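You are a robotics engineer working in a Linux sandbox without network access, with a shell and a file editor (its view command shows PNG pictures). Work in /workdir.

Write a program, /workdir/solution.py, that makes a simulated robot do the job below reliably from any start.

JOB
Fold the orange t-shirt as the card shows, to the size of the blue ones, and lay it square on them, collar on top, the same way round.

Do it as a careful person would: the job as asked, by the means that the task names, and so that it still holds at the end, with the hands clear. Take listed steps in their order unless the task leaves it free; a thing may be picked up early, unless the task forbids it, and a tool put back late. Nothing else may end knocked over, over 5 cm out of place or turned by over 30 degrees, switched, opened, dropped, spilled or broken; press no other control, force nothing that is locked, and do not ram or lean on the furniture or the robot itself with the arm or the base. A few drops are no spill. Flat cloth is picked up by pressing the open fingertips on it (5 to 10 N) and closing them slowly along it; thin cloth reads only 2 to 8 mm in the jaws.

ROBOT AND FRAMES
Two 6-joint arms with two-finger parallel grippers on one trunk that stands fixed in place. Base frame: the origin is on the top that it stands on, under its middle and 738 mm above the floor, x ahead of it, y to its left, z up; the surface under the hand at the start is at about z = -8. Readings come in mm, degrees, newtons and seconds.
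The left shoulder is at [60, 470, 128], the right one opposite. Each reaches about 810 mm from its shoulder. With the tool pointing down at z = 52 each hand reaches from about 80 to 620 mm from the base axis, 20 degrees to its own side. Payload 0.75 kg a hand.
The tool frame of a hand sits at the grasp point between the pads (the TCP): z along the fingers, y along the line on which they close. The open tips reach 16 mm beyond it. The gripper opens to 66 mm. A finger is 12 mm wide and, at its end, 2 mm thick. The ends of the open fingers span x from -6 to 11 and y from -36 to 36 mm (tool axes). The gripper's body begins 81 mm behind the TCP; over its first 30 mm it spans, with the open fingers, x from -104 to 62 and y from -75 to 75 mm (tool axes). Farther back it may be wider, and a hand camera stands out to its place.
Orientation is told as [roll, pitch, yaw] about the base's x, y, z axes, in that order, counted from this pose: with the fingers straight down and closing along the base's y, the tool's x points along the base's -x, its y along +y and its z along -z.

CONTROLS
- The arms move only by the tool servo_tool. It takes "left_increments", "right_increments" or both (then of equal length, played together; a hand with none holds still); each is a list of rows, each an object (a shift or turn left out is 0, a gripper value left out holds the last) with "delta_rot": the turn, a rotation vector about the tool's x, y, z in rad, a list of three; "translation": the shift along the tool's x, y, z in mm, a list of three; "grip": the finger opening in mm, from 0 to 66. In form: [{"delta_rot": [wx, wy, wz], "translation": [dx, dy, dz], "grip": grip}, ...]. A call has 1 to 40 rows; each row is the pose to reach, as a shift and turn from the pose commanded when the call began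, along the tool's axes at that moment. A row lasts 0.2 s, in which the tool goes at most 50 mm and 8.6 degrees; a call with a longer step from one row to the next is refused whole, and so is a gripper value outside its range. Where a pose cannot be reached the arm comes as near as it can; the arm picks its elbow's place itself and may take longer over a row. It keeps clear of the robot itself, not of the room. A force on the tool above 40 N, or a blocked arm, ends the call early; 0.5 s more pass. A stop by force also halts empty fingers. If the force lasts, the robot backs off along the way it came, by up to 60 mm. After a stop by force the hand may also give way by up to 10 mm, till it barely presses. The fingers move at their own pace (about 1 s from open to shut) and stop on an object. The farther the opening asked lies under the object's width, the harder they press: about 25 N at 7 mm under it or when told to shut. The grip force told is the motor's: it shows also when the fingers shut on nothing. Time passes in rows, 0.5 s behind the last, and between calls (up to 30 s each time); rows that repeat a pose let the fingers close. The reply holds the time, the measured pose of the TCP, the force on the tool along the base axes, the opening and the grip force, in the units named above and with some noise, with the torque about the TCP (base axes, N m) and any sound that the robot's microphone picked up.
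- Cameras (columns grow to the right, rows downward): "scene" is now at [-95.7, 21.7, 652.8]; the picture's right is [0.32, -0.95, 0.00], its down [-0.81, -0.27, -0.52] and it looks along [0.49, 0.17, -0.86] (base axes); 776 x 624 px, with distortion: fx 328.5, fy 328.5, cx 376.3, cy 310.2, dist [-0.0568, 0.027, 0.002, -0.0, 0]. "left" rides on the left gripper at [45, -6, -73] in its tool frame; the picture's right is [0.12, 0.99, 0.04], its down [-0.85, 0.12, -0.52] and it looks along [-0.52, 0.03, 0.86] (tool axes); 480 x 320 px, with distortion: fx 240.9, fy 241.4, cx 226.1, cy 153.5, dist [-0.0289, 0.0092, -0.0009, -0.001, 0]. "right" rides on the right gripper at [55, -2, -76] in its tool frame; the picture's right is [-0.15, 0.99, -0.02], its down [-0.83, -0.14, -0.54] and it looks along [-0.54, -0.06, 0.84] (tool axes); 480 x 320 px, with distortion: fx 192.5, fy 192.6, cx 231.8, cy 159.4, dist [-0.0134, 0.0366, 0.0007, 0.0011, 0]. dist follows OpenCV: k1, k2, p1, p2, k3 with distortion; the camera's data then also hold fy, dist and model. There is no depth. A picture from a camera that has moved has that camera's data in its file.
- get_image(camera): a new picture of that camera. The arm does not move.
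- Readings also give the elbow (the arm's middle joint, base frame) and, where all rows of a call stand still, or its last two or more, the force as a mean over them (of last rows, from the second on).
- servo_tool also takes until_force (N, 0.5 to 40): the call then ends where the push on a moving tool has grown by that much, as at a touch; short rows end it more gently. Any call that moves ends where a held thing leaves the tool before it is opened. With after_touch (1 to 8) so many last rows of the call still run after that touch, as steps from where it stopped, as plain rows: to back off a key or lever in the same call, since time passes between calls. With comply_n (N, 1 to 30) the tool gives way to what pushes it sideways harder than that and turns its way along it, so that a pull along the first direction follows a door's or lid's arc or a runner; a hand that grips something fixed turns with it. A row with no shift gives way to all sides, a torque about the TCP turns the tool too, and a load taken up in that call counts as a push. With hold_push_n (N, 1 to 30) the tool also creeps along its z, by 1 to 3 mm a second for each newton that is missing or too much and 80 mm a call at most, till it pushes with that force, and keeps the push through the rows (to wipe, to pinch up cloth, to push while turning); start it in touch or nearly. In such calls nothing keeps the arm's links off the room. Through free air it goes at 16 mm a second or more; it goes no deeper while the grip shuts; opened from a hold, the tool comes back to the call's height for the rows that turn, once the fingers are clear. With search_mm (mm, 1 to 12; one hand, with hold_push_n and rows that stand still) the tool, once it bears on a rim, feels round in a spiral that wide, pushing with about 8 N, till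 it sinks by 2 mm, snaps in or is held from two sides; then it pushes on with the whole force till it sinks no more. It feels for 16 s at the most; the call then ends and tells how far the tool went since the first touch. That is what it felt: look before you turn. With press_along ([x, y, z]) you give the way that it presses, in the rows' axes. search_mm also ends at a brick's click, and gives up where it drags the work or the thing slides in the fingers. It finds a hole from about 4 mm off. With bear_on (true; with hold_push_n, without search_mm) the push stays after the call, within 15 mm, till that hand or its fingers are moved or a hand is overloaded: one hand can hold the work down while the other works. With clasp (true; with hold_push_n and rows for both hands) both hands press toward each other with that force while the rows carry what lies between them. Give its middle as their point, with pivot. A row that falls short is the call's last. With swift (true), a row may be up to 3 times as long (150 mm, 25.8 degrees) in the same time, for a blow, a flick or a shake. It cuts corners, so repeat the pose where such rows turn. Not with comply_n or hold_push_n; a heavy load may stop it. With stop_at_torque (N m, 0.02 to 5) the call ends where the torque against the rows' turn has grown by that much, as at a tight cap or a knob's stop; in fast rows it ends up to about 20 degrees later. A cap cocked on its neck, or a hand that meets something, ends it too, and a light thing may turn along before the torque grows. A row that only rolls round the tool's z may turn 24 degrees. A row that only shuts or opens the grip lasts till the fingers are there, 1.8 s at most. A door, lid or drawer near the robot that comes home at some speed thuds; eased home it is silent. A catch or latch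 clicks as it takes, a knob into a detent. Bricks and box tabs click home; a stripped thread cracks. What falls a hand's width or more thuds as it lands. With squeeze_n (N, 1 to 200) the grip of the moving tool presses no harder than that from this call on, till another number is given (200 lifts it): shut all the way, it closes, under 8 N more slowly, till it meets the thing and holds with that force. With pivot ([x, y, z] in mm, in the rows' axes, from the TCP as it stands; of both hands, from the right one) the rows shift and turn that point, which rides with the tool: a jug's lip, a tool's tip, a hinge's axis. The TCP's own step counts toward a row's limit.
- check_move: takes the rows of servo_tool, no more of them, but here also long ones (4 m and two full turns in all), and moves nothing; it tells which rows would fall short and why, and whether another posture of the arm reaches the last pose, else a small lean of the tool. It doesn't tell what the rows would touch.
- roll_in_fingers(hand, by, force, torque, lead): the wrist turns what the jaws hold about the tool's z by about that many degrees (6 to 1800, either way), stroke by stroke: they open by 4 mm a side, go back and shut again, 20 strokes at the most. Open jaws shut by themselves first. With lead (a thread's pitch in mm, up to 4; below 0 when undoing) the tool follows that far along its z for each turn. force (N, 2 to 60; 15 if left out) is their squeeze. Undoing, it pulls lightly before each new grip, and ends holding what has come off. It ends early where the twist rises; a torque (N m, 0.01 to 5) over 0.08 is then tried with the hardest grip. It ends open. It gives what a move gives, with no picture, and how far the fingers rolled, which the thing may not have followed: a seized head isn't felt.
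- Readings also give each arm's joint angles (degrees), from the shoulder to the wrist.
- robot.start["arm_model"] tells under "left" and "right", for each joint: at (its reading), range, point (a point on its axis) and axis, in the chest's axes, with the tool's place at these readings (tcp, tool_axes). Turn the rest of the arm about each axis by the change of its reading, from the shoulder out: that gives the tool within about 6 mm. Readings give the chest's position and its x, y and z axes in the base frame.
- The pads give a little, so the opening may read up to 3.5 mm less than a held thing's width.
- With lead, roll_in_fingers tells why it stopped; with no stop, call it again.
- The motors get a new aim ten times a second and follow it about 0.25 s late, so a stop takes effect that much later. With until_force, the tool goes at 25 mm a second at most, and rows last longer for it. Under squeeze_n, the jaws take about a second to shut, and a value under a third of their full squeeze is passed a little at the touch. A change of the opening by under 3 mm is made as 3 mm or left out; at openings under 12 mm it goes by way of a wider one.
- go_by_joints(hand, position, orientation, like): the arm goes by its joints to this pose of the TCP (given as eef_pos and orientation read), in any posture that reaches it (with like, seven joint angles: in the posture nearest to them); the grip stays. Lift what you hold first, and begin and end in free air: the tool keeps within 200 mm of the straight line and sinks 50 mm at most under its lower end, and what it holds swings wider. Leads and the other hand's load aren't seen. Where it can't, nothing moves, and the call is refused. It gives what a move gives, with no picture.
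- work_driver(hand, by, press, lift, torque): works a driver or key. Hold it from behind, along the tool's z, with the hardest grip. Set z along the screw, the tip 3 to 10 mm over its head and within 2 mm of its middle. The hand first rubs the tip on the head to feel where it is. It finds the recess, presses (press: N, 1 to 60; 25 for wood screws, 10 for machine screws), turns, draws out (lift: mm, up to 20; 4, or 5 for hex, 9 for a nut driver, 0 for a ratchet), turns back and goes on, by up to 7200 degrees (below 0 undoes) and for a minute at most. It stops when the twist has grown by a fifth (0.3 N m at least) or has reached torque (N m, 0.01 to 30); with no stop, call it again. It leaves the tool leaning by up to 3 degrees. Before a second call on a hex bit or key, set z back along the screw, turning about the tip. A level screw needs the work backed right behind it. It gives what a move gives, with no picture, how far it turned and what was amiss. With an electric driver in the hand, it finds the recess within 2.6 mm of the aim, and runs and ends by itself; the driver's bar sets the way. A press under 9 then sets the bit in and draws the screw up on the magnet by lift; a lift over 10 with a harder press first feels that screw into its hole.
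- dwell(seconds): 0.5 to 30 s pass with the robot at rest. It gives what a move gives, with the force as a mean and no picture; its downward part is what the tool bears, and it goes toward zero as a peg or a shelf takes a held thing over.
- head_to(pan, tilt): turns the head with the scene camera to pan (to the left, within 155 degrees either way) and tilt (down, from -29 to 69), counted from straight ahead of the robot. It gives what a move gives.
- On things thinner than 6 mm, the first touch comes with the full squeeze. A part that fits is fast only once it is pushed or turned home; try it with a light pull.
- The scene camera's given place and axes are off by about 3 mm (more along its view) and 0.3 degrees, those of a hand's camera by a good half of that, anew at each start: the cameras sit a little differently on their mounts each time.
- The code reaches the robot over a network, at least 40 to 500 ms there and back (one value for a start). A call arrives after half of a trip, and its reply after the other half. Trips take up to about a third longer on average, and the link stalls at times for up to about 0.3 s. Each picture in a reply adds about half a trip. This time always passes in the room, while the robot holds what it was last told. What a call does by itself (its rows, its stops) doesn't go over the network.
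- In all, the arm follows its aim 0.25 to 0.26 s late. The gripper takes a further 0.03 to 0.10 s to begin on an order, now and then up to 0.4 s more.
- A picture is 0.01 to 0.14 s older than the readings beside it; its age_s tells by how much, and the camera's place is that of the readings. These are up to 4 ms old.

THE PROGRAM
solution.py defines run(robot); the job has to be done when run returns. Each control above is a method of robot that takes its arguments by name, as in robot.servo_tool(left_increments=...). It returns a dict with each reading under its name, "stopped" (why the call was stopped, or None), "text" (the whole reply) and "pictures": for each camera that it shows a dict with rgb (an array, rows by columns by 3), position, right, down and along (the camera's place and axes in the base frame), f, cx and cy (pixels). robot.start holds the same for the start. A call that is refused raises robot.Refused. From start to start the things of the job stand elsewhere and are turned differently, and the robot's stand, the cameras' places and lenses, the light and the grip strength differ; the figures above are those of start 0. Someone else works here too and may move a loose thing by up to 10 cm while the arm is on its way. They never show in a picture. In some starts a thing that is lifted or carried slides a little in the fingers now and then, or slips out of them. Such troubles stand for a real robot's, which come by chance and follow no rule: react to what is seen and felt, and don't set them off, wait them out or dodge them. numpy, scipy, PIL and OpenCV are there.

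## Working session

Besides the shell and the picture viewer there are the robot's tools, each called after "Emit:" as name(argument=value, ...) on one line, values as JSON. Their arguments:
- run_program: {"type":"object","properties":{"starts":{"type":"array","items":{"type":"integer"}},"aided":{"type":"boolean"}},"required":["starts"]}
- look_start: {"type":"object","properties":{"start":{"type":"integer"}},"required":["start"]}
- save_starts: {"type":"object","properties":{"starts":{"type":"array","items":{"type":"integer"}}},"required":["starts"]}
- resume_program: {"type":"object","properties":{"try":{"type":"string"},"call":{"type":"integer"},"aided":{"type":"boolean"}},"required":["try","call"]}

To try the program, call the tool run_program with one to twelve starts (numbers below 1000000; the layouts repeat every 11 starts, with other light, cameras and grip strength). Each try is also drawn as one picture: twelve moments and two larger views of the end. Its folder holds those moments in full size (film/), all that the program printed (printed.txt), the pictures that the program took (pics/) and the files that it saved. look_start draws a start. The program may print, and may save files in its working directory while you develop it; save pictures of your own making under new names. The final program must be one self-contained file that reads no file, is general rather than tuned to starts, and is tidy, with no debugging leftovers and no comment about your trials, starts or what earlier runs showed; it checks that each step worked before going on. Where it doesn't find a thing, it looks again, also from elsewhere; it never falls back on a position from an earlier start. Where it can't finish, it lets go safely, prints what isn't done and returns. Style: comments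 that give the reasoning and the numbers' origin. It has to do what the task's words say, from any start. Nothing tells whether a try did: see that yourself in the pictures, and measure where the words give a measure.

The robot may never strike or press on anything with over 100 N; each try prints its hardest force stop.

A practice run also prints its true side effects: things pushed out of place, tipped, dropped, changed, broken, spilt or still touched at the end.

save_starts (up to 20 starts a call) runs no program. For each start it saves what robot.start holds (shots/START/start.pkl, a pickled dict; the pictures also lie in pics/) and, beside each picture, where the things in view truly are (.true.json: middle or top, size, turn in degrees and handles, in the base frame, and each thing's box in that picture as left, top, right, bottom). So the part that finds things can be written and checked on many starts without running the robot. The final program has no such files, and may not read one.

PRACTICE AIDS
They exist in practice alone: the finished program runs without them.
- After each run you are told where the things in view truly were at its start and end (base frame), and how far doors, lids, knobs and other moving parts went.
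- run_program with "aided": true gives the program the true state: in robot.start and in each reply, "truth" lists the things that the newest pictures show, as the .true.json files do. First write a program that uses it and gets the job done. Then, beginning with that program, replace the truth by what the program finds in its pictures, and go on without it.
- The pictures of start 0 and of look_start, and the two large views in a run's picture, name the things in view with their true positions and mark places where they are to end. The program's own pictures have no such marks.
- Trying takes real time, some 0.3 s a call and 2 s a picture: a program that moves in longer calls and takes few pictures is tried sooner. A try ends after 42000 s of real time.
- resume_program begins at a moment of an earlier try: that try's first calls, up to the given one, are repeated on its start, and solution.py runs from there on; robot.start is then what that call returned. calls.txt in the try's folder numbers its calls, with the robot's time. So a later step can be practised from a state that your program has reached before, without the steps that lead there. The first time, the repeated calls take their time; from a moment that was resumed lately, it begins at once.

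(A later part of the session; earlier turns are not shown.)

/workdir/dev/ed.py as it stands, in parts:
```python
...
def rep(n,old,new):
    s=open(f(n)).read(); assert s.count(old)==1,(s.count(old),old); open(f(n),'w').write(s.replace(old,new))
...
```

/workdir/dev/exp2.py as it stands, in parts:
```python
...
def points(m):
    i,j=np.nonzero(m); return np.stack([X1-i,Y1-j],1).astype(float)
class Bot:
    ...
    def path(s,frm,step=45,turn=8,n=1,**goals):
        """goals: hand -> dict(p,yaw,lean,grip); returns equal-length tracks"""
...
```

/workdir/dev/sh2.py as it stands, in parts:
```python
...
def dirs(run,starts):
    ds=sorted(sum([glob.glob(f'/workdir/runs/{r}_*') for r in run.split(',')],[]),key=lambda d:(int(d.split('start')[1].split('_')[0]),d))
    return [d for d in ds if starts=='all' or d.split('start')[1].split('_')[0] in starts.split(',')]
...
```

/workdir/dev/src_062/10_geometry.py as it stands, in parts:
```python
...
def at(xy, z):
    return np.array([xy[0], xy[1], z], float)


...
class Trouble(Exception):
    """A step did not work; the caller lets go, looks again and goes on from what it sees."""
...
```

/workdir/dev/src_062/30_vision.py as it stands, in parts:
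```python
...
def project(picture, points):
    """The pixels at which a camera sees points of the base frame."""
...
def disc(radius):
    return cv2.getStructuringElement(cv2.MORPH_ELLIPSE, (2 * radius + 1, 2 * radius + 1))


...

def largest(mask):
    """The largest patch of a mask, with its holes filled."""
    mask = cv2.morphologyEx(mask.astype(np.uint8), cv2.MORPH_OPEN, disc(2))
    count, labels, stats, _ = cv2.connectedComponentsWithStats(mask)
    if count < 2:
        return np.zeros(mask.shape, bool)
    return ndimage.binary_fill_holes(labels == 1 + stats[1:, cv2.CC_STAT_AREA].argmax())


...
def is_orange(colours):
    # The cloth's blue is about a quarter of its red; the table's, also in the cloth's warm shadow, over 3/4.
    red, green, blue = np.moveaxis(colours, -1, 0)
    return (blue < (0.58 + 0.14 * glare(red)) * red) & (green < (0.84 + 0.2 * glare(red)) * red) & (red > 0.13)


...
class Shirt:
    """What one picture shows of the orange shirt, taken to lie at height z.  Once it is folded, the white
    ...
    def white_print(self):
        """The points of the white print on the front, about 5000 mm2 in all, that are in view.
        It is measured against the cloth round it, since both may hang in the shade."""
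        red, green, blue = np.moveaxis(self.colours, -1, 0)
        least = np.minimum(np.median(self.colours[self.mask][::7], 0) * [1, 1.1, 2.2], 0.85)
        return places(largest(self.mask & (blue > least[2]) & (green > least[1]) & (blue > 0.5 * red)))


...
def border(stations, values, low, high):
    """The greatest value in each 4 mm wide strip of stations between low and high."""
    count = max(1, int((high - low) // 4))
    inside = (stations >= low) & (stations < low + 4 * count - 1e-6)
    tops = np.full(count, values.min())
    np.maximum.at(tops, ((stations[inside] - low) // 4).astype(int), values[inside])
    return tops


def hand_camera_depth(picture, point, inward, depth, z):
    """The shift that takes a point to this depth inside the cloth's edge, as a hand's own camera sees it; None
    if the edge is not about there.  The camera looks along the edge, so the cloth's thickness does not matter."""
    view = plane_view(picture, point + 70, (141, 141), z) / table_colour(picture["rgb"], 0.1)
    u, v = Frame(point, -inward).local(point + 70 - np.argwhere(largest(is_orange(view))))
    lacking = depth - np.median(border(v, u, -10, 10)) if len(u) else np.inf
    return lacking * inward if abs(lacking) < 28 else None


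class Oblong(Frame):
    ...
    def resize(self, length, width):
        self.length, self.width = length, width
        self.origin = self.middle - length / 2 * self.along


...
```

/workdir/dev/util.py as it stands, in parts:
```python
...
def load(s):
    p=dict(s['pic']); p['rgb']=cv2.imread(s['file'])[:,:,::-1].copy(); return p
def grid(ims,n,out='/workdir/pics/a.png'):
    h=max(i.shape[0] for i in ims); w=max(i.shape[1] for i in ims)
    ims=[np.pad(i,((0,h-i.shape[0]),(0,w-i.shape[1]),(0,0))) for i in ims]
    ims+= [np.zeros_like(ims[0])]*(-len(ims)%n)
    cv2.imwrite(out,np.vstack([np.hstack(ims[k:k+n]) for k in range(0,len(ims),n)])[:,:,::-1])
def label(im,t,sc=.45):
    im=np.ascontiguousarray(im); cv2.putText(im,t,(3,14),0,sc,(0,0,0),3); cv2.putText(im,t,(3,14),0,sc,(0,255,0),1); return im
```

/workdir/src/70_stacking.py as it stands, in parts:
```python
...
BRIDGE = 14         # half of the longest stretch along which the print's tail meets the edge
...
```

```bash
cd /workdir; cat solution.py | sed -n 1080,1420p
```

```text
        """Slides the pile toward a goal until a function of the shift and turn still to go says that it has arrived."""
        for _ in range(9):
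            self.see_pile()
            if arrived(goal.origin - self.pile.middle, wrap(heading(goal.along) - heading(self.pile.along))):
                return
            with suppress(Trouble):
                self.attempt(self.push_pile if self.stacked else self.drag_pile, goal, tries=1)
        raise Trouble("the pile does not get to where it is slid")


# ---------------------------------------------------------------------------
# Step 1 of the card: face down, spread flat.
# ---------------------------------------------------------------------------

HEM_X = 138.0    # the spread shirt reaches from here, just before the trunk, to the end of the arms' common reach


class Spreading(Pushing):
    side = 1          # the side of the table, 1 for the left, on which the pile does not stand
    midline = None    # once folding has begun: two points of the shirt's middle line, counted from its right seam

    def feel_table(self):
        """Sets both hands down on bare spots, a little deeper each time, till the table holds them up."""
        colours = level_map(self.picture(), 0.0)
        room = ndimage.distance_transform_edt(~(largest(is_orange(colours)) | largest(is_blue(colours))))
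        aims = {}
        for hand in HANDS:
            spots = np.array([(x, y * SIDE[hand]) for y in (130, 200, 270, 340) for x in (440, 480, 330, 140)], float)
            spot = spots[np.argmax(np.minimum(value_at(room, spots), 60))]
            aims[hand] = changed(parked(hand), to=at(spot, 0), yaw=heading(outward(hand, spot)), grip=20)
        aims = self.hover(aims, 20)
        for z in range(-2, -40, -5):
            self.arms.go({**{hand: changed(aim, z=z) for hand, aim in aims.items()}, "step": 8})
            self.floor = {hand: self.arms.measured(hand)[2] for hand in HANDS}
            if min(self.floor.values()) > z + 1.5:
                break
        self.table = float(np.mean(list(self.floor.values())))
        self.park()

    def survey(self):
        for hand in HANDS:
            self.arms.jump(hand, parked(hand))
        self.robot.head_to(pan=0, tilt=HEAD_TILT)
        self.feel_table()
        self.see_pile()
        self.side = 1 if self.pile.middle[1] < 0 else -1

    def lengthwise(self):
        """Both hands can lay the shirt only along x; of the two ways, the one nearer to the pile's own."""
        return np.array([np.sign(self.home.along[0]) or 1.0, 0.0])

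    def clear_table(self):
        """Slides the pile beyond the reach of the spread shirt's sleeves."""
        self.slide_pile(Frame([320, -385 * self.side], self.lengthwise()),
                        lambda *_: (self.side * self.pile.points[:, 1]).max() < -262)

    def grab(self, hand, spot, height):
        """Takes a handful of loose cloth at this height above the table."""
        aim = changed(parked(hand), to=at(spot, self.floor[hand] + height), yaw=heading(outward(hand, spot)))
        self.arms.go({hand: changed(aim, z=140)}, {hand: aim, "step": 35},
                     *[{hand: changed(aim, by=[0, 0, -1.2 * k], grip=0)} for k in (1, 2, 3, 4, 5)],
                     {hand: changed(aim, z=200, grip=0)}, squeeze_n=20)
        self.check_hold([hand])

    def put_aside(self, spot, height):
        """Lifts the shirt clear of the pile and trails it out on the free side of the table."""
        hand = "left" if spot[1] + 120 * self.side > 0 else "right"
        self.grab(hand, spot, height)
        self.arms.go({hand: self.carried(hand, at(spot, 420))}, {hand: self.carried(hand, [220, 130 * self.side, 380])},
                     {hand: self.carried(hand, [440, self.side * (400 if SIDE[hand] == self.side else 150), 60]), "step": 45})
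        self.let_go([hand])

    def uncover_pile(self):
        """Takes the shirt off the pile if it lies on it, with a grip that stays above or well beside the blue shirts."""
        self.stacked = False
        for deeper in itertools.count():
            points = self.look(PILE_HEIGHT).points[::10]
            away = cKDTree(self.pile.points).query(points)[0]
            on, beside = points[away < 2], points[away > 60]
            if len(on) < 150:
                return
            if deeper > 4:
                raise Trouble("the orange shirt does not come off the pile")
            part, height = (on, PILE_HEIGHT + 13 - 3.5 * deeper) if len(on) > len(beside) else (beside, 22 - 6 * deeper)
            with suppress(Trouble):
                self.attempt(self.put_aside, part[dist(part, part.mean(0)).argmin()], height, tries=1)

    def draw_out(self, height):
        """Takes a heap in its middle at this height and drags it away from the pile, so that an end of the shirt trails."""
        middle, side = self.look(max(height - 10, 14)).points.mean(0), self.side
        hand = "left" if middle[1] + 30 * side > 0 else "right"
        self.grab(hand, middle, height)
        self.arms.go({hand: self.carried(hand, [310, -70 * side, 370])},
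                     {hand: self.carried(hand, [310, side * (250 if SIDE[hand] == side else 190), 45]), "step": 45})
        self.let_go([hand])
        return "heap"

    def pass_on(self, hand):
        """Lets the shirt hang from one hand, trails its lowest point on the table and takes that with the other."""
        arms, other = self.arms, OTHER[hand]
        if arms.aim[other][6] == 0:
            aside = arms.aim[hand][:2] + 50 * SIDE[hand] * unit(self.span())
            arms.go({hand: self.carried(hand, at(aside, 330))},
                    {hand: self.carried(hand, at(aside, 420)), other: changed(arms.aim[other], grip=50)})
        arms.go({hand: self.carried(hand, [285, -60 * SIDE[hand], 520]), other: parked(other)}, {},
                {hand: self.carried(hand, [300, 205 * SIDE[hand], 250]), "step": 40})
        self.check_hold([hand])
        shirt = self.look()
        self.pinch(shirt, {other: corner_grip(shirt, shirt.farthest([0, SIDE[other]]), 17)})

    def lay_diagonally(self, shirt, turn):
        """From any grip the lowest point is a far end of the shirt, so passing it on ends with one hand at a
        corner of the hem and the other at the opposite shoulder.  Laid down so, it shows a third corner."""
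        for angle in turn - 90 * self.side + np.array([0, 45, -45, 90, -90, 135, -135, 180]):
            tip = shirt.farthest(toward(angle))
            hand = "left" if tip[1] + 100 * toward(angle)[1] > 0 else "right"
            grips = {hand: corner_grip(shirt, tip, 17)}
            if self.stances(grips):
                break
        self.pinch(shirt, grips)
        self.pass_on(hand)
        self.pass_on(OTHER[hand])
        y = 25 * self.side
        self.arms.go(self.pair([340, y], 340, 400))
        width = self.stretch(480)
        self.arms.go(self.pair([450, y], 310, width), {**self.pair([180, y], 30, width), "step": 45})
        self.let_go(HANDS)
        return "diagonal"

    def two_grips(self, shirt, left, right, depth):
        """Grips of the left and the right hand on these two corners, or None if the arms would have to cross."""
        # Far out, the soft arm trails its sweep by up to 6 mm, and a raised corner is seen further away than it is.
        grips = {hand: edge_grip(point, -shirt.pointing(point), depth + np.interp(point[0], (250, 450), (0, 6)))
                 for hand, point in zip(HANDS, (left, right))}
        return grips if abs(wrap(heading(left - right) - 90)) < 140 and self.stances(grips) else None

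    def hang(self, shirt, grips, width):
        """Lets the shirt hang from two grips that are at most this far apart.  Returns their distance."""
        self.pinch(shirt, grips)
        self.lift_pair(np.array([340, 0]), 455)
        return self.stretch(width)

    def lay_by_hem(self, shirt, grips):
        """Lays the shirt toward the robot; the side that faced the robot comes to lie underneath."""
        arms = self.arms
        width = self.hang(shirt, grips, 292)
        # The corners unbend best from fingers that close nearly along their diagonals.
        arms.go({hand: self.carried(hand, [480, SIDE[hand] * width / 2, 460], wrap(90 - arms.aim[hand][3], 180) - 30 * SIDE[hand])
                 for hand in HANDS})
        # The collar comes down about 30 mm too far out, and the last of the way draws the shirt smooth.
        arms.go(*[{**self.pair([x, 0], z, width), "step": step}
                  for x, z, step in ((600, 460, 28), (590, 415, 30), (HEM_X + 80, 50, 45), (HEM_X, 18, 30))])
        self.let_go(HANDS, away={hand: np.array([-12, 15 * SIDE[hand]]) for hand in HANDS})
        return "hem"

    def lay_by_shoulders(self, shirt, grips):
        """Lays the shirt so that its hem lies open and, once taken up, leaves the front facing the robot."""
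        width = self.hang(shirt, grips, 275)
        if len(self.look(270).white_print()) > 300:
            # The front faces the robot already.  Sideways on, the hands can swap sides and so keep it that way.
            angle, legs = 90 - 90 * self.side, [(300, -110, 430), (290, 215, 130), (290, 215, 60)]
        else:
            angle, legs = 90, [(520, 0, 445), (200, 0, 100), (140, 0, 45)]
        self.lift_pair(np.array([legs[0][0], self.side * legs[0][1]]), legs[0][2], angle)
        self.arms.go(*[{**self.pair([x, self.side * y], z, width, angle), "step": 42} for x, y, z in legs[1:]])
        self.let_go(HANDS)
        return "shoulders" if angle == 90 else "sideways"

    def lay_anew(self, shirt, pattern, done):
        """Takes the next step toward the spread shirt and returns its name; done lists the steps so far."""
        if shirt.area < 45000 and done[-1:] != ["heap"] and done[-2:] != ["failed"] * 2:
            # A loose heap stands 60 to 90 mm high, a folded shirt yields down to about 12.
            return self.draw_out(20 if done else 44) if self.midline is None else self.draw_out(8 if done else 14)
        hem, shoulders = pattern.hem, pattern.shoulders
        # Taken straight, the hem keeps the upper side up; taken crosswise, it turns the shirt over.
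        straight, crosswise = (hem.left, hem.right), (hem.right, hem.left)
        if done[-1:] == ["sideways"]:
            hem_ways = [straight]
        elif pattern.face_up or done[-1:] == ["shoulders"]:
            hem_ways = [crosswise]
        else:
            hem_ways = [straight, crosswise]
        if done[-3:] == ["hem"] * 3:
            hem_ways = []
        shoulder_ways = [sorted(shoulders[:2], key=lambda point: -point[1])]
        stuck = done[-2:] == ["failed"] * 2 or (len(done) > 6 and "diagonal" not in done[-7:])
        if pattern.score > 22 and shirt.area > 70000 and not stuck:
            for most in (55, 100):
                for lay, corners, ways in ((self.lay_by_hem, hem, hem_ways),
                                           (self.lay_by_shoulders, shoulders, shoulder_ways)):
                    for way in ways if corners.miss < most and dist(corners.left, corners.right) > 150 else ():
                        # A shallow grip leaves the corner smooth, but it may miss a rumpled one.
                        grips = self.two_grips(shirt, *way, 31 if done[-1:] == ["failed"] else 21)
                        if grips:
                            return lay(shirt, grips)
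        # Taken by the same end again, it would fall in the same way; the far corner leads to the other diagonal.
        return self.lay_diagonally(shirt, 90 * self.side if done[-1:] == ["diagonal"] else (0, 0, 50, -50)[len(done) % 4])

    def spread_out(self):
        done = []
        for _ in range(16):
            shirt = self.look()
            pattern = Pattern(shirt)
            if shirt.area > 120000 and abs(heading(pattern.along)) < 20 and len(shirt.white_print()) < 300:
                spread = Spread(shirt)
                # A smooth shirt measures about 310 by 418 mm; a sleeve that reaches under 168 mm may be tucked under.
                fault = max(294 - spread.width, 408 - spread.length, 168 - spread.sleeve, spread.missing - 16)
                if fault <= 2 * max(done.count("hem") - 2, 0) and dist(spread.origin, [HEM_X - 5, 0]) < 48:
                    return
            try:
                done.append(self.attempt(self.lay_anew, shirt, pattern, done, tries=1))
            except Trouble:
                done.append("failed")
        raise Trouble("the shirt does not come to lie spread out")


# ---------------------------------------------------------------------------
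# Steps 2 and 3 of the card: sides and sleeves in, hem up to the collar.
# ---------------------------------------------------------------------------

# The round side folds spread: by 8 mm when the second half comes to lie on them, and by 14 more in turning over.
STRIP_SPREAD, PACKET_SPREAD = 22, 14


def end_grips(oblong, depth, tilt):
    """Grips of both hands on the end of an oblong that is opposite the collar, 20 mm in from its corners;
    the leaning fingers touch down a further 9 mm out than they aim."""
    u, v = oblong.local(oblong.points)
    outs = {side: np.median(border(u, side * v, u.min() + 25, u.min() + 60)) - 29 for side in (1, -1)}
    wider = max(102 - sum(outs.values()), 0) / 2    # the hands get no closer to each other
    grips = {}
    for side in (1, -1):
        out = outs[side] + wider
        edge = oblong.place(-np.median(border(side * v, -u, out - 10, out + 10)), side * out)
        grips["left" if side * oblong.along[0] > 0 else "right"] = edge_grip(edge, oblong.along, depth, tilt)
    return grips


def right_seam(shirt):
    """The line of the right side's edge, between the hem and the sleeve."""
    x, y = shirt.points.T
    edge = -border(x, -y, x.min() + 40, x.min() + 220)
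    slope, start = np.polyfit(42 + 4 * np.arange(len(edge)), edge, 1)
    return Frame([x.min(), start], [1, slope])


class Folding(Spreading):
    springiness = 0.0    # by how much more than usual this shirt's side folds have been seen to open

    def half_widths(self):
        """How far from the middle the side folds are to lie, at the sleeve and at the hem.
        The hem ends up hidden and tends to open, so it is folded narrower still."""
        return (self.pile.width - STRIP_SPREAD) / 2 - np.array([0.0, 6.0])

    def fold_side(self, shirt, middle, side, half_widths):
        """Folds one side in by its sleeve and its corner of the hem; the edge stays taut between the hands."""
        inward = -side * middle.across
        corner = shirt.farthest(-inward - middle.along)
        # Whatever of the sleeve lies further out than the grip would flop back and stick out.
        sleeve = shirt.farthest(0.25 * middle.along - inward)
        sleeve_hand, hem_hand = HANDS[::side]
        grips = {sleeve_hand: edge_grip(sleeve, inward, 22), hem_hand: edge_grip(corner, unit(inward + middle.along), 21)}
        shifts = self.pinch(shirt, grips, lift=14)
        radii = {hand: side * middle.local(grips[hand].point)[1] - half
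                 for hand, half in zip(grips, half_widths - self.springiness)}
        hinges = {hand: grip.point + shifts[hand] + radii[hand] * inward for hand, grip in grips.items()}
        # Folding mirrors the held edge, so each hand turns to the mirror image of its line of closing.
        yaws = {hand: self.arms.aim[hand][3] for hand in HANDS}
        lines = {hand: heading(grip.closing) + wrap(yaws[hand] + 90 - heading(grip.closing), 180) for hand, grip in grips.items()}
        turns = {hand: 1.8 * wrap(heading(inward) - line) for hand, line in lines.items()}

        def leg(across, rest):
            """Both hands so far inward of the fold's line, or as near to that as their cloth reaches; the round fold
            takes up 20 mm of it.  They rise and sink at 45 degrees, so that the flap hangs straight and drags nothing."""
            aims = {}
            for hand, radius in radii.items():
                reach = np.clip(across, -radius, radius - 20)
                share = (reach + radius) / (2 * radius - 20)
                up = 0.9 * np.interp(reach, (-radius, 0, radius - 20), (0, radius - 10, 0))
                aims[hand] = self.tilted(hand, at(hinges[hand] + reach * inward, self.floor[hand] + up + rest),
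                                         -inward * 30 * share, share * turns[hand])
            return {**apart(aims), "step": 32}

        seam = radii[hem_hand]
        self.arms.go(leg(-seam, 20), leg(-0.55 * seam, 28), leg(0, 22), leg(0.8 * seam - 16, 30), leg(max(radii.values()), 22))
        self.check_hold(HANDS)
        self.let_go(HANDS, away={hand: 20 * inward for hand in HANDS}, opening=24)

    def fold_left_side(self):
        shirt = self.look()
        spread = Spread(shirt)
        self.midline = [right_seam(shirt).local(spread.place(u, 0)) for u in (0, spread.length)]
        self.fold_side(shirt, spread, 1, self.half_widths() - 6)    # the fold springs back by that much

    def fold_right_side(self):
        """What the first fold has missed is shared between the width and the collar's place in the middle."""
        shirt = self.look()
        hem, neck = (right_seam(shirt).place(*point) for point in self.midline)
        middle = Frame(hem, neck - hem)
        reached = np.array([np.quantile(border(*middle.local(shirt.points), *stretch), 0.4)
                            for stretch in ((240, 360), (30, 110))])
        # This flap has to climb over the first one, and springs back by 13 mm.
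        self.fold_side(shirt, middle, -1, self.half_widths() - 13 + np.clip(self.half_widths() - reached, -20, 20) / 2)

    def holding(self, frame, spots, back, z, pitch=0, step=40):
        """A leg with the hands over their spots (u, v) in a frame, so much nearer to its collar and pointing toward that."""
        return {**{hand: pitched(facing(hand, frame.place(u + back, v), self.floor[hand] + z, -np.sign(v) * frame.across, 0),
                                 pitch * frame.along) for hand, (u, v) in spots.items()}, "step": step}

    def fold_hem_up(self):
        shirt = self.look(8)
        strip = Oblong(shirt.points, [1, 0])
        grips = end_grips(strip, 26, tilt=4)
        spots = {hand: np.array(strip.local(grip.point)) for hand, grip in grips.items()}
        shifts = self.pinch(shirt, grips, lift=14, aims=self.holding(strip, spots, 0, 0))
        u, v = strip.local(shirt.points)
        left, right = (np.median(border(u, side * v, strip.length - 120, strip.length - 30)) for side in (1, -1))
        aside = (left - right - spots["left"][1] - spots["right"][1]) / 2    # from the hem's middle to the shoulders'
        end = strip.length + COLLAR_POINTS + 4    # the hem slides back by as much

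        def leg(u, z, lean):
            """Both grips go to their mirror images in a square fold; 4 mm outward each keep the hem taut."""
            points = {hand: strip.place(u + 26 - spot[0], spot[1] + 4 * SIDE[hand] + aside * u / end)
                      for hand, spot in spots.items()}
            return {**apart({hand: self.tilted(hand, at(points[hand] + shifts[hand], self.floor[hand] + z),
                                               -lean * strip.along) for hand in HANDS}), "step": 32}

        # Up and down at 45 degrees, the cloth hangs straight from the hands and does not drag the rest along.
        self.arms.go(leg(95, 100, 0), leg(end / 2, end / 2, 0), leg(end - 130, 158, 10), leg(end - 45, 73, 20), leg(end, 24, 20))
        self.check_hold(HANDS)
        self.let_go(HANDS, away={hand: 25 * strip.along for hand in HANDS}, opening=26)

    def check_size(self, oblong, width, length, leeway):
        """Raises Trouble unless the shirt is folded to about this size, with little sticking out."""
        u, v = oblong.local(oblong.points)
        beyond = max(abs(v).max() - oblong.width / 2, -u.min(), u.max() - oblong.length - COLLAR_POINTS)
        if max(abs(oblong.width - width) - 13, abs(oblong.length - length) - 0.1 * length, beyond - 17) > leeway:
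            raise Trouble(f"it is folded to {oblong.width:.0f} by {oblong.length:.0f} mm, with {beyond:.0f} mm sticking out")

    def fold(self, leeway):
        pile = self.pile
```

```bash
cd /workdir; cat src/70_stacking.py; cat dev/fe.py; cat dev/ld.py; cat dev/final.sh; tail -8 runs/062_start107/calls.txt | cut -c1-300
```

```text
# ---------------------------------------------------------------------------
# Step 4 of the card: turn it over, onto the pile.
# ---------------------------------------------------------------------------

FOLD_GRIP = 30.0    # a shallower grip on the fold misses the side flaps inside it
BRIDGE = 14         # half of the longest stretch along which the print's tail meets the edge


class Stacking(Folding):
    def slide_packet(self, goal, wanted):
        """Slides the folded shirt aside and turns it to a heading.  The two fingertips
        pin all its layers together in its middle, so that it keeps its shape."""
        hand = HANDS[self.side < 0]
        shirt = self.look(14)
        packet = squared(shirt.mask, 0)
        turn = wrap(wanted - heading(packet.along) - 90 * self.side) + 90 * self.side
        log('slide', packet.middle, heading(packet.along), packet.width, packet.length, '->', goal, wanted)  #DEV
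        arm = heading(outward(hand, (packet.middle + goal) / 2))
        yaw = arm + wrap(heading(packet.across) + turn / 2 - arm, 180) - turn / 2
        aims = [np.array([*(packet.middle + share * (goal - packet.middle)), self.floor[hand] + 7, yaw + share * turn, 0, 0, 66])
                for share in np.linspace(0, 1, 7)]
        self.travel({hand: changed(aims[0], z=TRAVEL_Z)})
        self.hover({hand: aims[0]}, 55)
        self.check_unmoved(shirt)
        depth = 16 * give(hand, aims[0]) + self.press({hand: aims[0]}, 16)[hand]
        self.arms.go(*[{hand: changed(aim, by=[0, 0, depth - 16 * give(hand, aim)]), "step": 30} for aim in aims],
                     {}, {hand: changed(aims[-1], z=80)})
        self.park([hand])

    def swap_places(self):
        """Slides the packet aside and the pile into the middle.  Turning the packet over will swap its ends,
        so it is left pointing against the pile, with its fold where both hands reach it well."""
        along = self.lengthwise()
        self.attempt(self.slide_packet, np.array([325 - 45 * along[0], 190 * self.side]), heading(-along), tries=1)
        self.slide_pile(Frame([305 - 20 * along[0], -60 * self.side], along),
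                        lambda way, turn: np.linalg.norm(way) < 25 and abs(turn) < 12)

    def take_packet(self, leeway):
        """Takes the packet by its fold with both hands.  Returns it, the hands' spots (u, v) on it and their corrections."""
        pile, shirt = self.pile, self.look(20)
        packet = squared(shirt.mask, heading(-pile.along))
        self.check_size(packet, pile.width - PACKET_SPREAD, pile.length - 3, leeway + 5)
        grips = end_grips(packet, FOLD_GRIP, tilt=7)
        spots = {hand: packet.local(grip.point) for hand, grip in grips.items()}
        corrections = self.pinch(shirt, grips, lift=14, aims=self.holding(packet, spots, 0, 0))
        if min(map(self.arms.opening, HANDS)) < 4 - leeway / 8:    # all eight layers read 5 to 7.5 mm
            raise Trouble("a hand has caught only some of the fold's layers")
        return packet, spots, corrections

    def laying_legs(self, spots):
        """Cloth does not slide on cloth, so the loose ends come down from above, where they are to stay, and the fold
        follows in an arc.  They hang 195 mm below the hands and 20 to 45 mm ahead of them.  The legs count from
        the hands' spots on the pile's edge at the collar."""
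        return [self.holding(self.pile, spots, -ahead, z, pitch)
                for ahead, z, pitch in ((-50, 270, 0), (-27, 242, 0), (-22, 212, 0), (37, 216, 0), (85, 202, 8),
                                        (138, 156, 20), (172, 103, 28), (186, PILE_HEIGHT + 24, 28))]

    def laid_points(self, shirt):
        """u and v of the shirt on the pile.  A thick edge that faces away from the camera is seen at its top, 15 mm higher."""
        return self.pile.local(places(shirt.mask & Shirt(shirt.picture, shirt.z + 15, BRIDGE).mask))

    def side_edges(self, laid, low, high):
        """How far out the left and the right edge lie between two values of u: of the laid shirt and of the blue one."""
        return [np.array([border(u, side * v, low, high) for side in (1, -1)])
                for u, v in (laid, self.pile.local(self.pile.points))]

    def laying_miss(self):
        """By how much (u, v) the shirt lies off the pile while the hands still hold it, and the slope of its fold.
        Where the fold is the near end, the hands hide most of the first 100 mm."""
        pile, shirt = self.pile, self.look(PILE_HEIGHT + 3, BRIDGE)
        top, (u, v) = collar(*pile.local(shirt.points))[0], self.laid_points(shirt)
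        left, right = np.median(np.subtract(*self.side_edges((u, v), 100, top - 35)), 1)
        edge = border(v, -u, -48, 48) + 9    # let go, the fold sinks that much further out
        fold = np.quantile(edge, 0.7)
        along = (top - pile.length - fold) / 2 if fold > -25 else 0.8 * (top - pile.length)
        slope = np.polyfit(4 * np.arange(len(edge)), edge, 1)[0] if pile.along[0] < 0 else 0
        log('miss', np.array([top - pile.length, fold, (left - right) / 2, 120 * slope]))  #DEV
        return np.array([along, (left - right) / 2]), slope

    def lay_on_pile(self, packet, spots, corrections):
        """Hangs the packet up by its fold and lays it down with the other face up, the collar first."""
        arms, pile = self.arms, self.pile
        # 3 mm outward each keep the fold taut.
        spots = {hand: (u, v + 3 * np.sign(v)) for hand, (u, v) in spots.items()}
        arms.go(*[self.holding(packet, spots, *leg, step=32) for leg in ((25, 90), (90, 170), (120, 215), (120, 270))])
        self.check_hold(HANDS)
        self.check_pile_unmoved()
        # Over the pile, an arm's readings err in the same way as its camera has found at the grip.
        spots = {hand: np.array([pile.length + 1.2 * corrections[hand] @ pile.along, -v]) for hand, (_, v) in spots.items()}
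        shift, peeling = np.zeros(2), []
        for allowed in (6.5, 9, np.inf):
            legs = self.laying_legs({hand: spot + shift for hand, spot in spots.items()})
            arms.go(*peeling, *legs[:2])    # the pause after a call lets the swing die down
            arms.go(*legs[2:])
            self.check_hold(HANDS)
            miss, slope = self.laying_miss()
            if abs(miss).max() < allowed:
                break
            # With the same grip it comes down in the same way again, so it is peeled off and laid that much further on.
            shift, peeling = np.clip(shift - 0.9 * miss, -28, 28), legs[-2:2:-1]
        if abs(slope) > 0.06:    # the corner that stands out is pushed in only a little, or it would raise a pleat
            arms.go({hand: changed(arms.aim[hand], by=at(np.clip(slope * v, -14, 8) * pile.along, 0))
                     for hand, (_, v) in spots.items()})
        self.let_go(HANDS, away={hand: -22 * pile.along for hand in HANDS})
        self.stacked = True

    def judge(self, leeway):
        """Raises Trouble unless the shirt lies on the pile as the card asks; 2 of its 17 mm are kept for errors of seeing."""
        pile, shirt = self.pile, self.look(PILE_HEIGHT + 3, BRIDGE)
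        u, v = pile.local(shirt.points)
        top, neck = collar(u, v)
        points, lopsided = u.max() - top - COLLAR_POINTS, abs((u + v - v.mean()).max() - (u - v + v.mean()).max())
        u, v = self.laid_points(shirt)
        sides, blue = self.side_edges((u, v), 25, top - 35)
        (left, right), fold = np.median(sides, 1), np.median(border(v, -u, -60, 60))
        bulge = (sides - ndimage.grey_opening(sides, (1, 15))).max()    # of whatever is under 60 mm long
        # Sliding draws the upper half of the top blue shirt in by 5 mm a side; the mean of both halves counts.
        # A corner that droops over the pile's side is seen about 2 mm short.
        aside = max((sides - blue).max() - 2.5, (blue - sides).max(), abs(v).max() + 2 - pile.width / 2)
        width = pile.width - 5
        faults = {"its edges are off the pile's": max(abs(top - pile.length), abs(fold), aside) - 15,
                  "it is not of the blue ones' size": max(abs(left + right - width), abs(top + fold - pile.length)) - 15,
                  "a part of it sticks out": max(bulge, -u.min() - fold, points) - 9,
                  "it is not square": lopsided - 20,
                  "its collar is not in the middle": abs(neck - (left - right) / 2) - 17,
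                  "its front is not smooth": (4200 - len(shirt.white_print())) / 100}
        log('judge', np.array([top - pile.length, fold, left, right, neck]), len(shirt.white_print()), np.array(list(faults.values())))  #DEV
        log(tm(self.robot.T, self.robot.B))  #DEV
        worst = max(faults, key=faults.get)
        if faults[worst] > leeway:
            raise Trouble(worst)
        self.check_pile_unmoved()


# ---------------------------------------------------------------------------
# The job.  Cloth falls differently each time, so a shirt that has not come out
# neatly is taken up and folded again.
# ---------------------------------------------------------------------------

LAST_ROUND = 1900    # s; a round takes about 330, and the first one to begin after this is the last


class Job(Stacking):
    def fold_and_stack(self):
        """Returns why the shirt does not lie neatly on the pile in the end, or None if it does."""
        for number in itertools.count():
            time = self.arms.reply["time_s"]
            last = time > LAST_ROUND or number > 15
            leeway = np.clip((time - 350) / 170, 0, 8)    # from the card's 17 mm to the 25 that still count as neat
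            log('ROUND', number, time, leeway)  #DEV
            try:
                if number:
                    self.uncover_pile()
                self.clear_table()
                self.spread_out()
                self.fold(leeway + 30 * last)
                self.swap_places()
                self.lay_on_pile(*self.attempt(self.take_packet, leeway + 30 * last, tries=2))
                self.judge(leeway)
                return None
            except (Trouble, self.robot.Refused) as trouble:
                log('RETRY', trouble)  #DEV
                self.recover()
                if last:
                    return str(trouble)
                print(f"Folding again, because {trouble}.")

    def put_pile_back(self):
        """It may end 50 mm and 30 degrees off; about half of that is kept for errors of seeing."""
        if not self.stacked:
            self.uncover_pile()
        self.slide_pile(self.home, lambda way, turn: np.linalg.norm(way) < 22 and abs(turn) < 14)
        log(tm(self.robot.T, self.robot.B))  #DEV
        if self.stacked and len(self.look(PILE_HEIGHT + 15, BRIDGE).white_print()) < 3500:
            raise Trouble("the orange shirt has been rumpled on the way")


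def run(robot):
    job = Job(robot)
    robot = job.robot = job.arms.robot = Spy(robot); robot.job = job; job.cap = CAP; mock_hooks(job, robot)  #DEV
    undone = "the orange shirt is not folded"
    try:
        job.attempt(job.survey)
        why = job.fold_and_stack()
        if why:
            print(f"Not done: the orange shirt does not lie neatly on the pile: {why}.")
        undone = "the pile is not back in its place as it should be"
        job.put_pile_back()
    except (Trouble, robot.Refused) as trouble:
        with suppress(Trouble, robot.Refused):
            job.recover()
        print(f"Not done: {undone}: {trouble}.")
    except SystemExit: log('CAP')  #DEV
# last scene picture of each try, cropped round the shirt
exec(open('/workdir/dev/ld.py').read())
ims=[]
for d in dirs(sys.argv[1],sys.argv[2]):
    s=[s for s in shots(d) if s['cam']=='scene'][-1]
    p=load(s); sh=Shirt(p,s["z"]+55,BRIDGE); c=at(sh.points.mean(0),s['z']+45); q=project(p,c); r=int(175*p['f']/((c-p['position'])@p['along']))
    im=cv2.resize(cv2.getRectSubPix(p['rgb'],(2*r,2*r),(float(q[0]),float(q[1]))),(290,290),interpolation=cv2.INTER_CUBIC)
    ims.append(label(im,d.split('start')[1]+f" #{s['n']} {len(sh.white_print())}",.45))
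grid(ims,int(sys.argv[3]))
import sys; sys.path.insert(0,'/workdir/dev')
from sh2 import *
exec(''.join(open(f).read() for f in sorted(glob.glob('/workdir/src/*.py'))))
def log(*a): print(*[round(float(x),1) if isinstance(x,(float,np.floating)) else x for x in a])
#!/bin/sh
cd /workdir && python3 - <<'P'
import glob,re
parts=[''.join(l for l in open(f) if '#DEV' not in l).strip('\n') for f in sorted(glob.glob('src/*.py'))]
open('solution.py','w').write('\n\n\n'.join(parts)+'\n')
P
python3 -m py_compile solution.py && wc solution.py && ! grep -nE 'log\(|truth|\.snap|\.mark|\.note|CAP|open\(' solution.py
400 787.4 s servo_tool
401 788.2 s servo_tool
402 791.1 s servo_tool
403 794.1 s servo_tool
404 794.3 s get_image
405 797.4 s servo_tool
406 800.9 s servo_tool
407 801.1 s get_image
```

View /workdir/runs/062_start107/pics/441_scene.png

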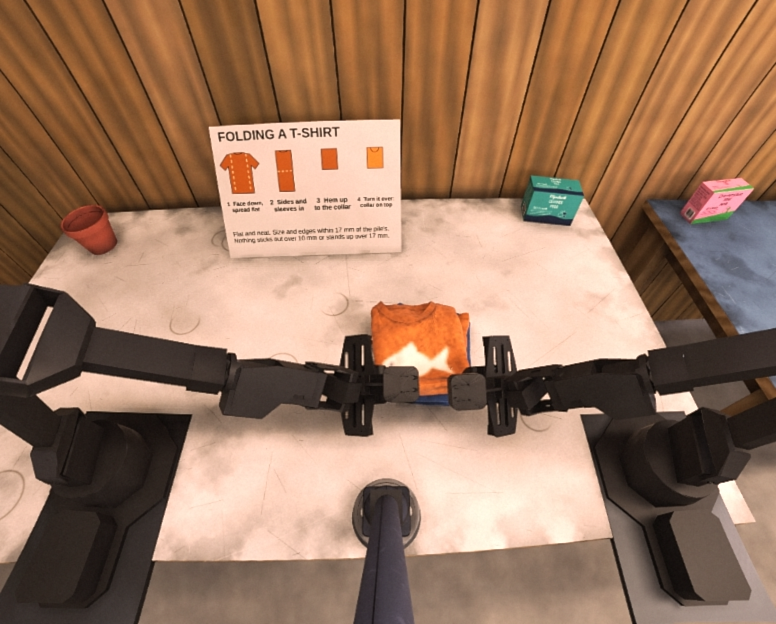

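```bash
cd /workdir; cat > dev/lf.py <<'E'
# helpers for final (untraced) runs
exec(open('/workdir/dev/ld.py').read())
import json,os
from PIL import Image
def fpics(d,cam='scene'):
    return sorted(glob.glob(f'{d}/pics/*_{cam}.png'),key=lambda f:int(os.path.basename(f).split('_')[0]))
def fload(f):
    p={k:(np.array(v) if isinstance(v,list) else v) for k,v in json.load(open(f[:-4]+'.json')).items()}
    p['rgb']=np.array(Image.open(f).convert('RGB')); return p
E
cat dev/sh2.py | head -60
cat > /tmp/a.py <<'E'
exec(open('/workdir/dev/lf.py').read())
p=fload('/workdir/runs/062_start107/pics/441_scene.png')
ims=[]
for z in (30,35,43,50,58,65):
    s=Shirt(p,z,BRIDGE); print(z,s.area,s.points.mean(0))
    im=np.clip(s.colours*200,0,255).astype(np.uint8); im[s.mask]=im[s.mask]//2+np.array([0,120,0],np.uint8)
    ims.append(cv2.resize(im,(620,360)))
grid(ims[1::2]+ims[:1],2)
E
python3 /tmp/a.py
```

```text
# usage: sh2.py RUN starts res ncol selector   selector: python expr on (S, k, s) list -> indexes
import sys; sys.path.insert(0,'/workdir/dev')
import os
if os.path.exists("/workdir/pics/a.png"): os.remove("/workdir/pics/a.png")
from util import *
def dirs(run,starts):
    ds=sorted(sum([glob.glob(f'/workdir/runs/{r}_*') for r in run.split(',')],[]),key=lambda d:(int(d.split('start')[1].split('_')[0]),d))
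    return [d for d in ds if starts=='all' or d.split('start')[1].split('_')[0] in starts.split(',')]
def air(s): return any(v[2]>60 and v[-1]<1 for v in s['st'].values())
def tile(d,s,res,half=(280,280),cen=None,dz=4):
    p=load(s)
    if s['cam']!='scene':
        k=2*half[1]/res/480; im=cv2.resize(p['rgb'],None,fx=k,fy=k,interpolation=cv2.INTER_AREA)
    elif air(s) and s.get('snap'):
        c=project(p,np.mean([v[:3]-[0,0,min(v[2]/2,130)] for v in s['st'].values() if v[-1]<1],0)); r=int(half[1]*.62)
        im=cv2.resize(cv2.getRectSubPix(p['rgb'],(2*r,int(2*r*half[0]/half[1])),(float(c[0]),float(c[1]))),(int(2*half[1]/res),int(2*half[0]/res)),interpolation=cv2.INTER_CUBIC)
    else:
        c=cen if cen is not None else (np.array(s['T']['centre']) if s.get('T') else s.get('cen',(320,0)))
        if half[0]>=270: c=(320,c[1])
        im=topdown(p,s.get('z',-5)+dz,c[0]-half[0],c[0]+half[0],c[1]-half[1],c[1]+half[1],res); f=lambda q:(int((c[1]+half[1]-q[1])/res),int((c[0]+half[0]-q[0])/res))
        if s.get('T'):
            for q,col in zip(s['T']['own_corners']+[s['T']['neck']],[(255,0,0)]*2+[(0,200,0)]*2+[(0,0,255)]): cv2.circle(im,f(q),2,col,-1)
        for m in s.get('marks',[]):
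            cv2.polylines(im,[np.array([f(q) for q in m],np.int32)],False,(0,255,255),1)
    return label(im,d.split('start')[1]+f" #{s.get('n','')} "+s['tag'][-18:]+(f" t{s['T']['top_z']-s['z']:.0f}" if s.get('T') else ''),.4)
30 28019 [320.8 -64.8]
35 27614 [317.6 -64.3]
43 26937 [312.4 -63.4]
50 26335 [307.8 -62.7]
58 26626 [ 507.  -577.1]
65 29103 [ 504.4 -573.9]
```

View /workdir/pics/a.png

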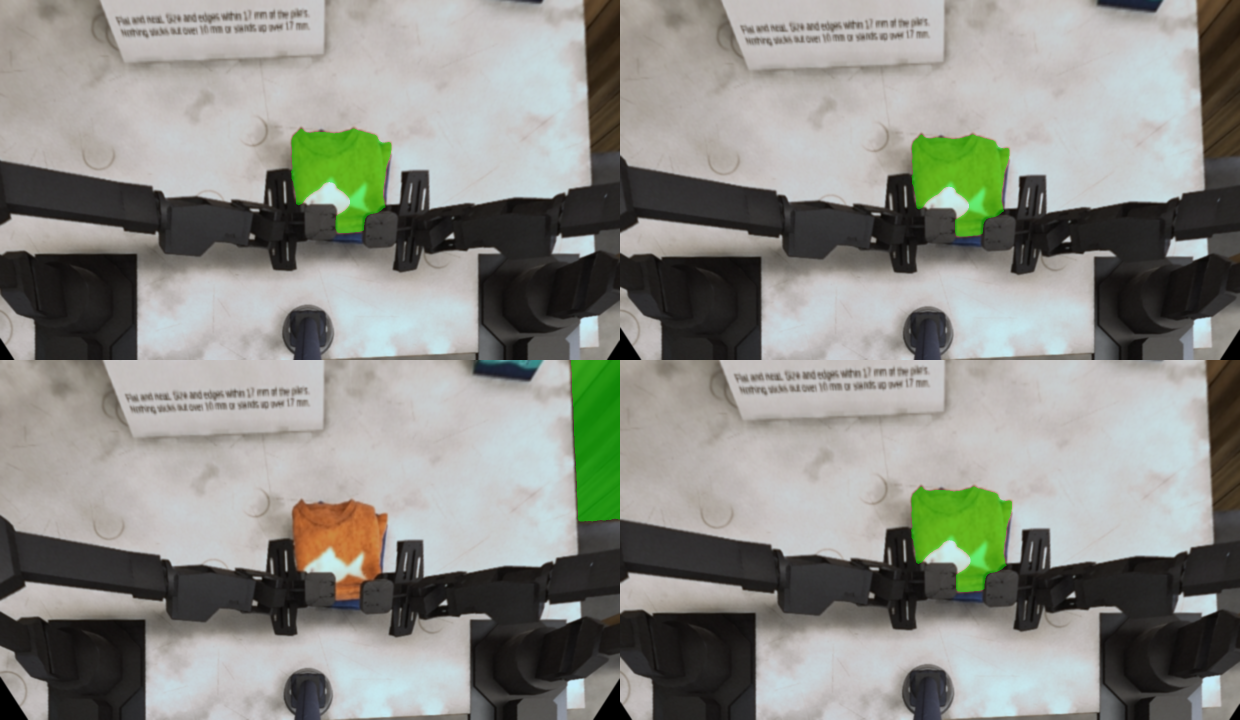

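```bash
cd /workdir; cat > dev/fe2.py <<'E'
# last scene picture (and the one judged) of each untraced try
exec(open('/workdir/dev/lf.py').read())
ims=[]
S=int(sys.argv[4]) if len(sys.argv)>4 else 320
for d in dirs(sys.argv[1],sys.argv[2]):
    f=fpics(d)[-1]
    p=fload(f); sh=Shirt(p,50,BRIDGE); c=at(sh.points.mean(0),40); q=project(p,c); r=int(175*p['f']/((c-p['position'])@p['along']))
    im=cv2.resize(cv2.getRectSubPix(p['rgb'],(2*r,2*r),(float(q[0]),float(q[1]))),(S,S),interpolation=cv2.INTER_CUBIC)
    ims.append(label(im,d.split('start')[1]+f" {os.path.basename(f)[:-10]} {len(sh.white_print())}",.45))
grid(ims,int(sys.argv[3]))
E
python3 dev/fe2.py 062 all 4; for d in runs/062_*; do echo == $d $(tail -1 $d/calls.txt); grep -v '^ \|Trace' $d/printed.txt; done; ls runs/062_start103/film
```

```text
== runs/062_start103 172 324.7 s get_image
== runs/062_start104 533 1035.6 s get_image
Folding again, because the shirt does not come to lie spread out.
Folding again, because it is not square.
== runs/062_start105 171 337.5 s get_image
== runs/062_start106 188 327.7 s get_image
== runs/062_start107 407 801.1 s get_image
Folding again, because the left hand holds nothing.
Folding again, because it is folded to 140 by 426 mm, with 17 mm sticking out.
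Folding again, because it is folded to 190 by 203 mm, with 4 mm sticking out.
ValueError: zero-size array to reduction operation minimum which has no identity
== runs/062_start108 1232 2397.2 s get_image
Folding again, because it is folded to 173 by 434 mm, with 6 mm sticking out.
Folding again, because its edges are off the pile's.
Folding again, because it is not of the blue ones' size.
Folding again, because it is not square.
Folding again, because its edges are off the pile's.
== runs/062_start109 574 1103.6 s get_image
Folding again, because a hand has caught only some of the fold's layers.
Folding again, because it is folded to 189 by 201 mm, with 6 mm sticking out.
== runs/062_start110 170 336.8 s get_image
== runs/062_start111 168 299.1 s get_image
== runs/062_start112 553 1117.4 s get_image
Folding again, because it is folded to 167 by 424 mm, with 22 mm sticking out.
Folding again, because it is folded to 151 by 205 mm, with 16 mm sticking out.
Folding again, because it is not square.
== runs/062_start113 364 640.2 s get_image
Folding again, because a part of it sticks out.
== runs/062_start114 439 793.0 s get_image
Folding again, because the right hand holds nothing.
Folding again, because its edges are off the pile's.
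00_0s.png
01_33s.png
02_54s.png
03_95s.png
04_123s.png
05_175s.png
06_209s.png
07_252s.png
08_270s.png
09_294s.png
10_311s.png
11_325s.png
```

View /workdir/pics/a.png

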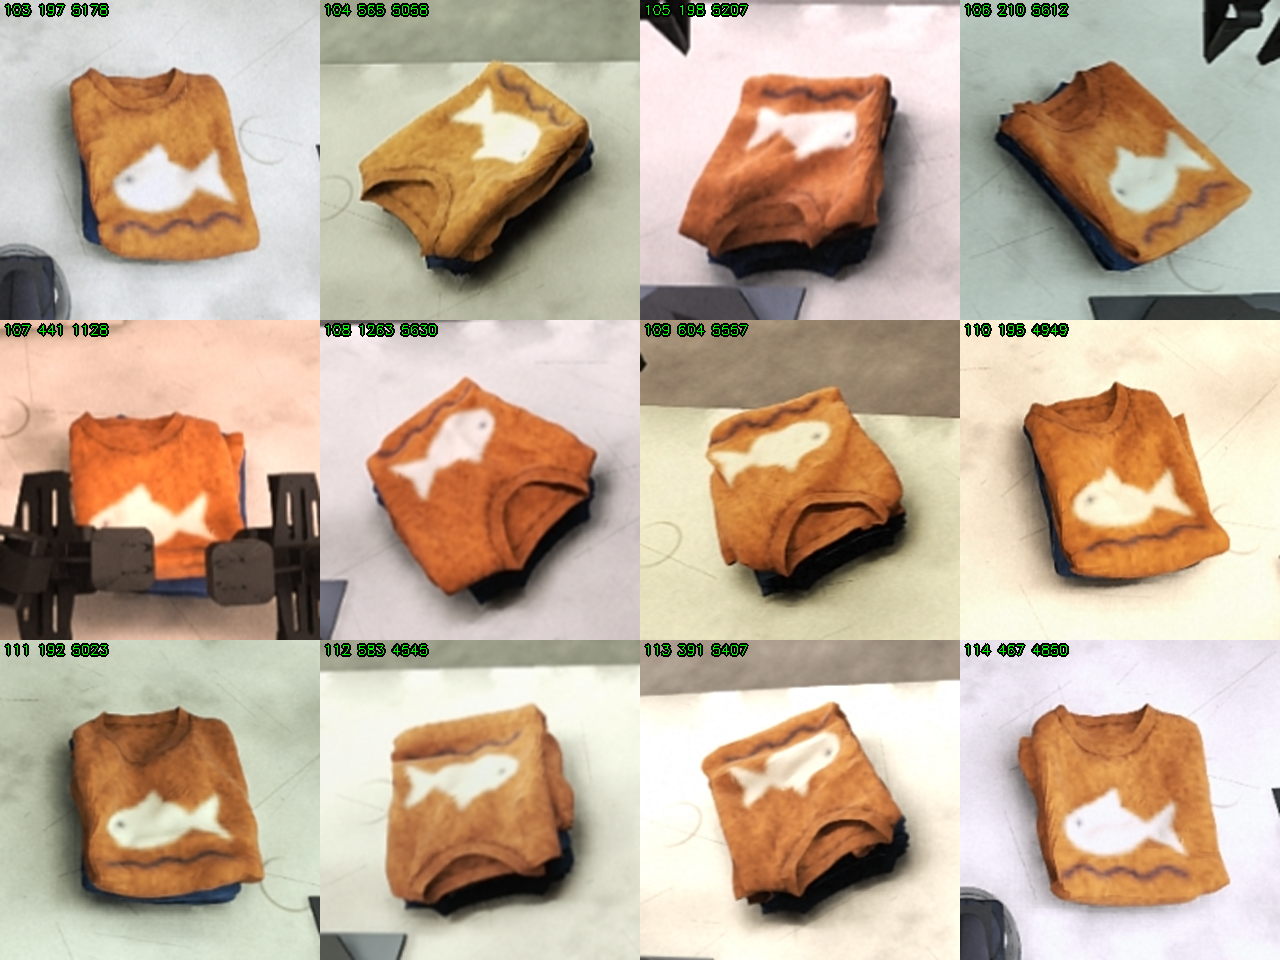

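```bash
cd /workdir; cat > /tmp/e.py <<'E'
exec(open('/workdir/dev/ed.py').read())
rep(30,'''def largest(mask):
    """The largest patch of a mask, with its holes filled."""
    mask = cv2.morphologyEx(mask.astype(np.uint8), cv2.MORPH_OPEN, disc(2))
    count, labels, stats, _ = cv2.connectedComponentsWithStats(mask)
    if count < 2:
        return np.zeros(mask.shape, bool)
    return ndimage.binary_fill_holes(labels == 1 + stats[1:, cv2.CC_STAT_AREA].argmax())
''','''def largest(mask, cut_off=0.1):
    """The largest patch of a mask, with its holes filled.  A patch that runs off a map is more likely
    a wall or furniture of that colour than a shirt, so only the share cut_off of its area counts."""
    mask = cv2.morphologyEx(mask.astype(np.uint8), cv2.MORPH_OPEN, disc(2))
    count, labels, stats, _ = cv2.connectedComponentsWithStats(mask)
    if count < 2:
        return np.zeros(mask.shape, bool)
    left, top, width, height, area = stats[1:].T
    whole = (left > 0) & (top > 0) & (left + width < mask.shape[1]) & (top + height < mask.shape[0])
    return ndimage.binary_fill_holes(labels == 1 + np.argmax(area * np.where(whole, 1, cut_off)))
''')
rep(30,"np.argwhere(largest(is_orange(view))))","np.argwhere(largest(is_orange(view), cut_off=1)))")
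rep(30,'''    count = max(1, int((high - low) // 4))
''','''    if not len(values):
        raise Trouble("there is no cloth to measure")
    count = max(1, int((high - low) // 4))
''')
E
python3 /tmp/e.py; grep -n "largest(" src/*.py; sed -n '/def correction/,/def pinch/p' src/40_handling.py
```

```text
src/30_vision.py:72:def largest(mask, cut_off=0.1):
src/30_vision.py:118:        self.mask = bridged(largest(self.orange), bridge)
src/30_vision.py:139:        return places(largest(self.mask & (blue > least[2]) & (green > least[1]) & (blue > 0.5 * red)))
src/30_vision.py:174:    u, v = Frame(point, -inward).local(point + 70 - np.argwhere(largest(is_orange(view), cut_off=1)))
src/30_vision.py:209:        return largest(is_blue(level_map(picture, table + 26)))
src/30_vision.py:211:    return largest(bridged(both, 12))
src/50_spreading.py:15:        room = ndimage.distance_transform_edt(~(largest(is_orange(colours)) | largest(is_blue(colours))))
    def correction(self, hand, shirt, grip, sweep):
        """From a grip on the scene camera's map to where the hovering hand's own camera sees it."""
        picture, z = self.picture(hand), shirt.z - self.table + self.floor[hand]
        if np.linalg.norm(self.span()) > 140:
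            shift = hand_camera_shift(picture, shirt, grip.point - sweep, z)
        else:    # hands so close lean apart, and their slanting cameras tell only how deep the grip is
            shift = hand_camera_depth(picture, grip.point, grip.closing, grip.opening - RUN_UP, z)
        self.robot.note(shift, grip.point - sweep)  #DEV
        if shift is None:
            self.check_unmoved(shirt)
            return np.zeros(2)
        return shift

    def check_unmoved(self, shirt):
        """The hands may hide a part of the shirt, but nothing of it may show beside where it was."""
        away = value_at(shirt.distance, Shirt(self.picture(), shirt.z).points)
        if np.any((away > 12) & (away < MOVED)):
            raise Trouble("the shirt is not where it was seen")

    def stances(self, grips):
        """The best aims for these grips, or None; a hand without a grip stays where it is."""
        if any(grip.point[0] < 80 or dist(self.pile.points, grip.point).min() < 35 for grip in grips.values()):
            return None
        return best_postures([postures(hand, grips[hand], self.floor[hand]) if hand in grips
                              else [(0, None, balls(hand, within_reach(hand, self.arms.aim[hand])))] for hand in HANDS])

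    def pinch(self, shirt, grips, lift=30, aims=None):
```

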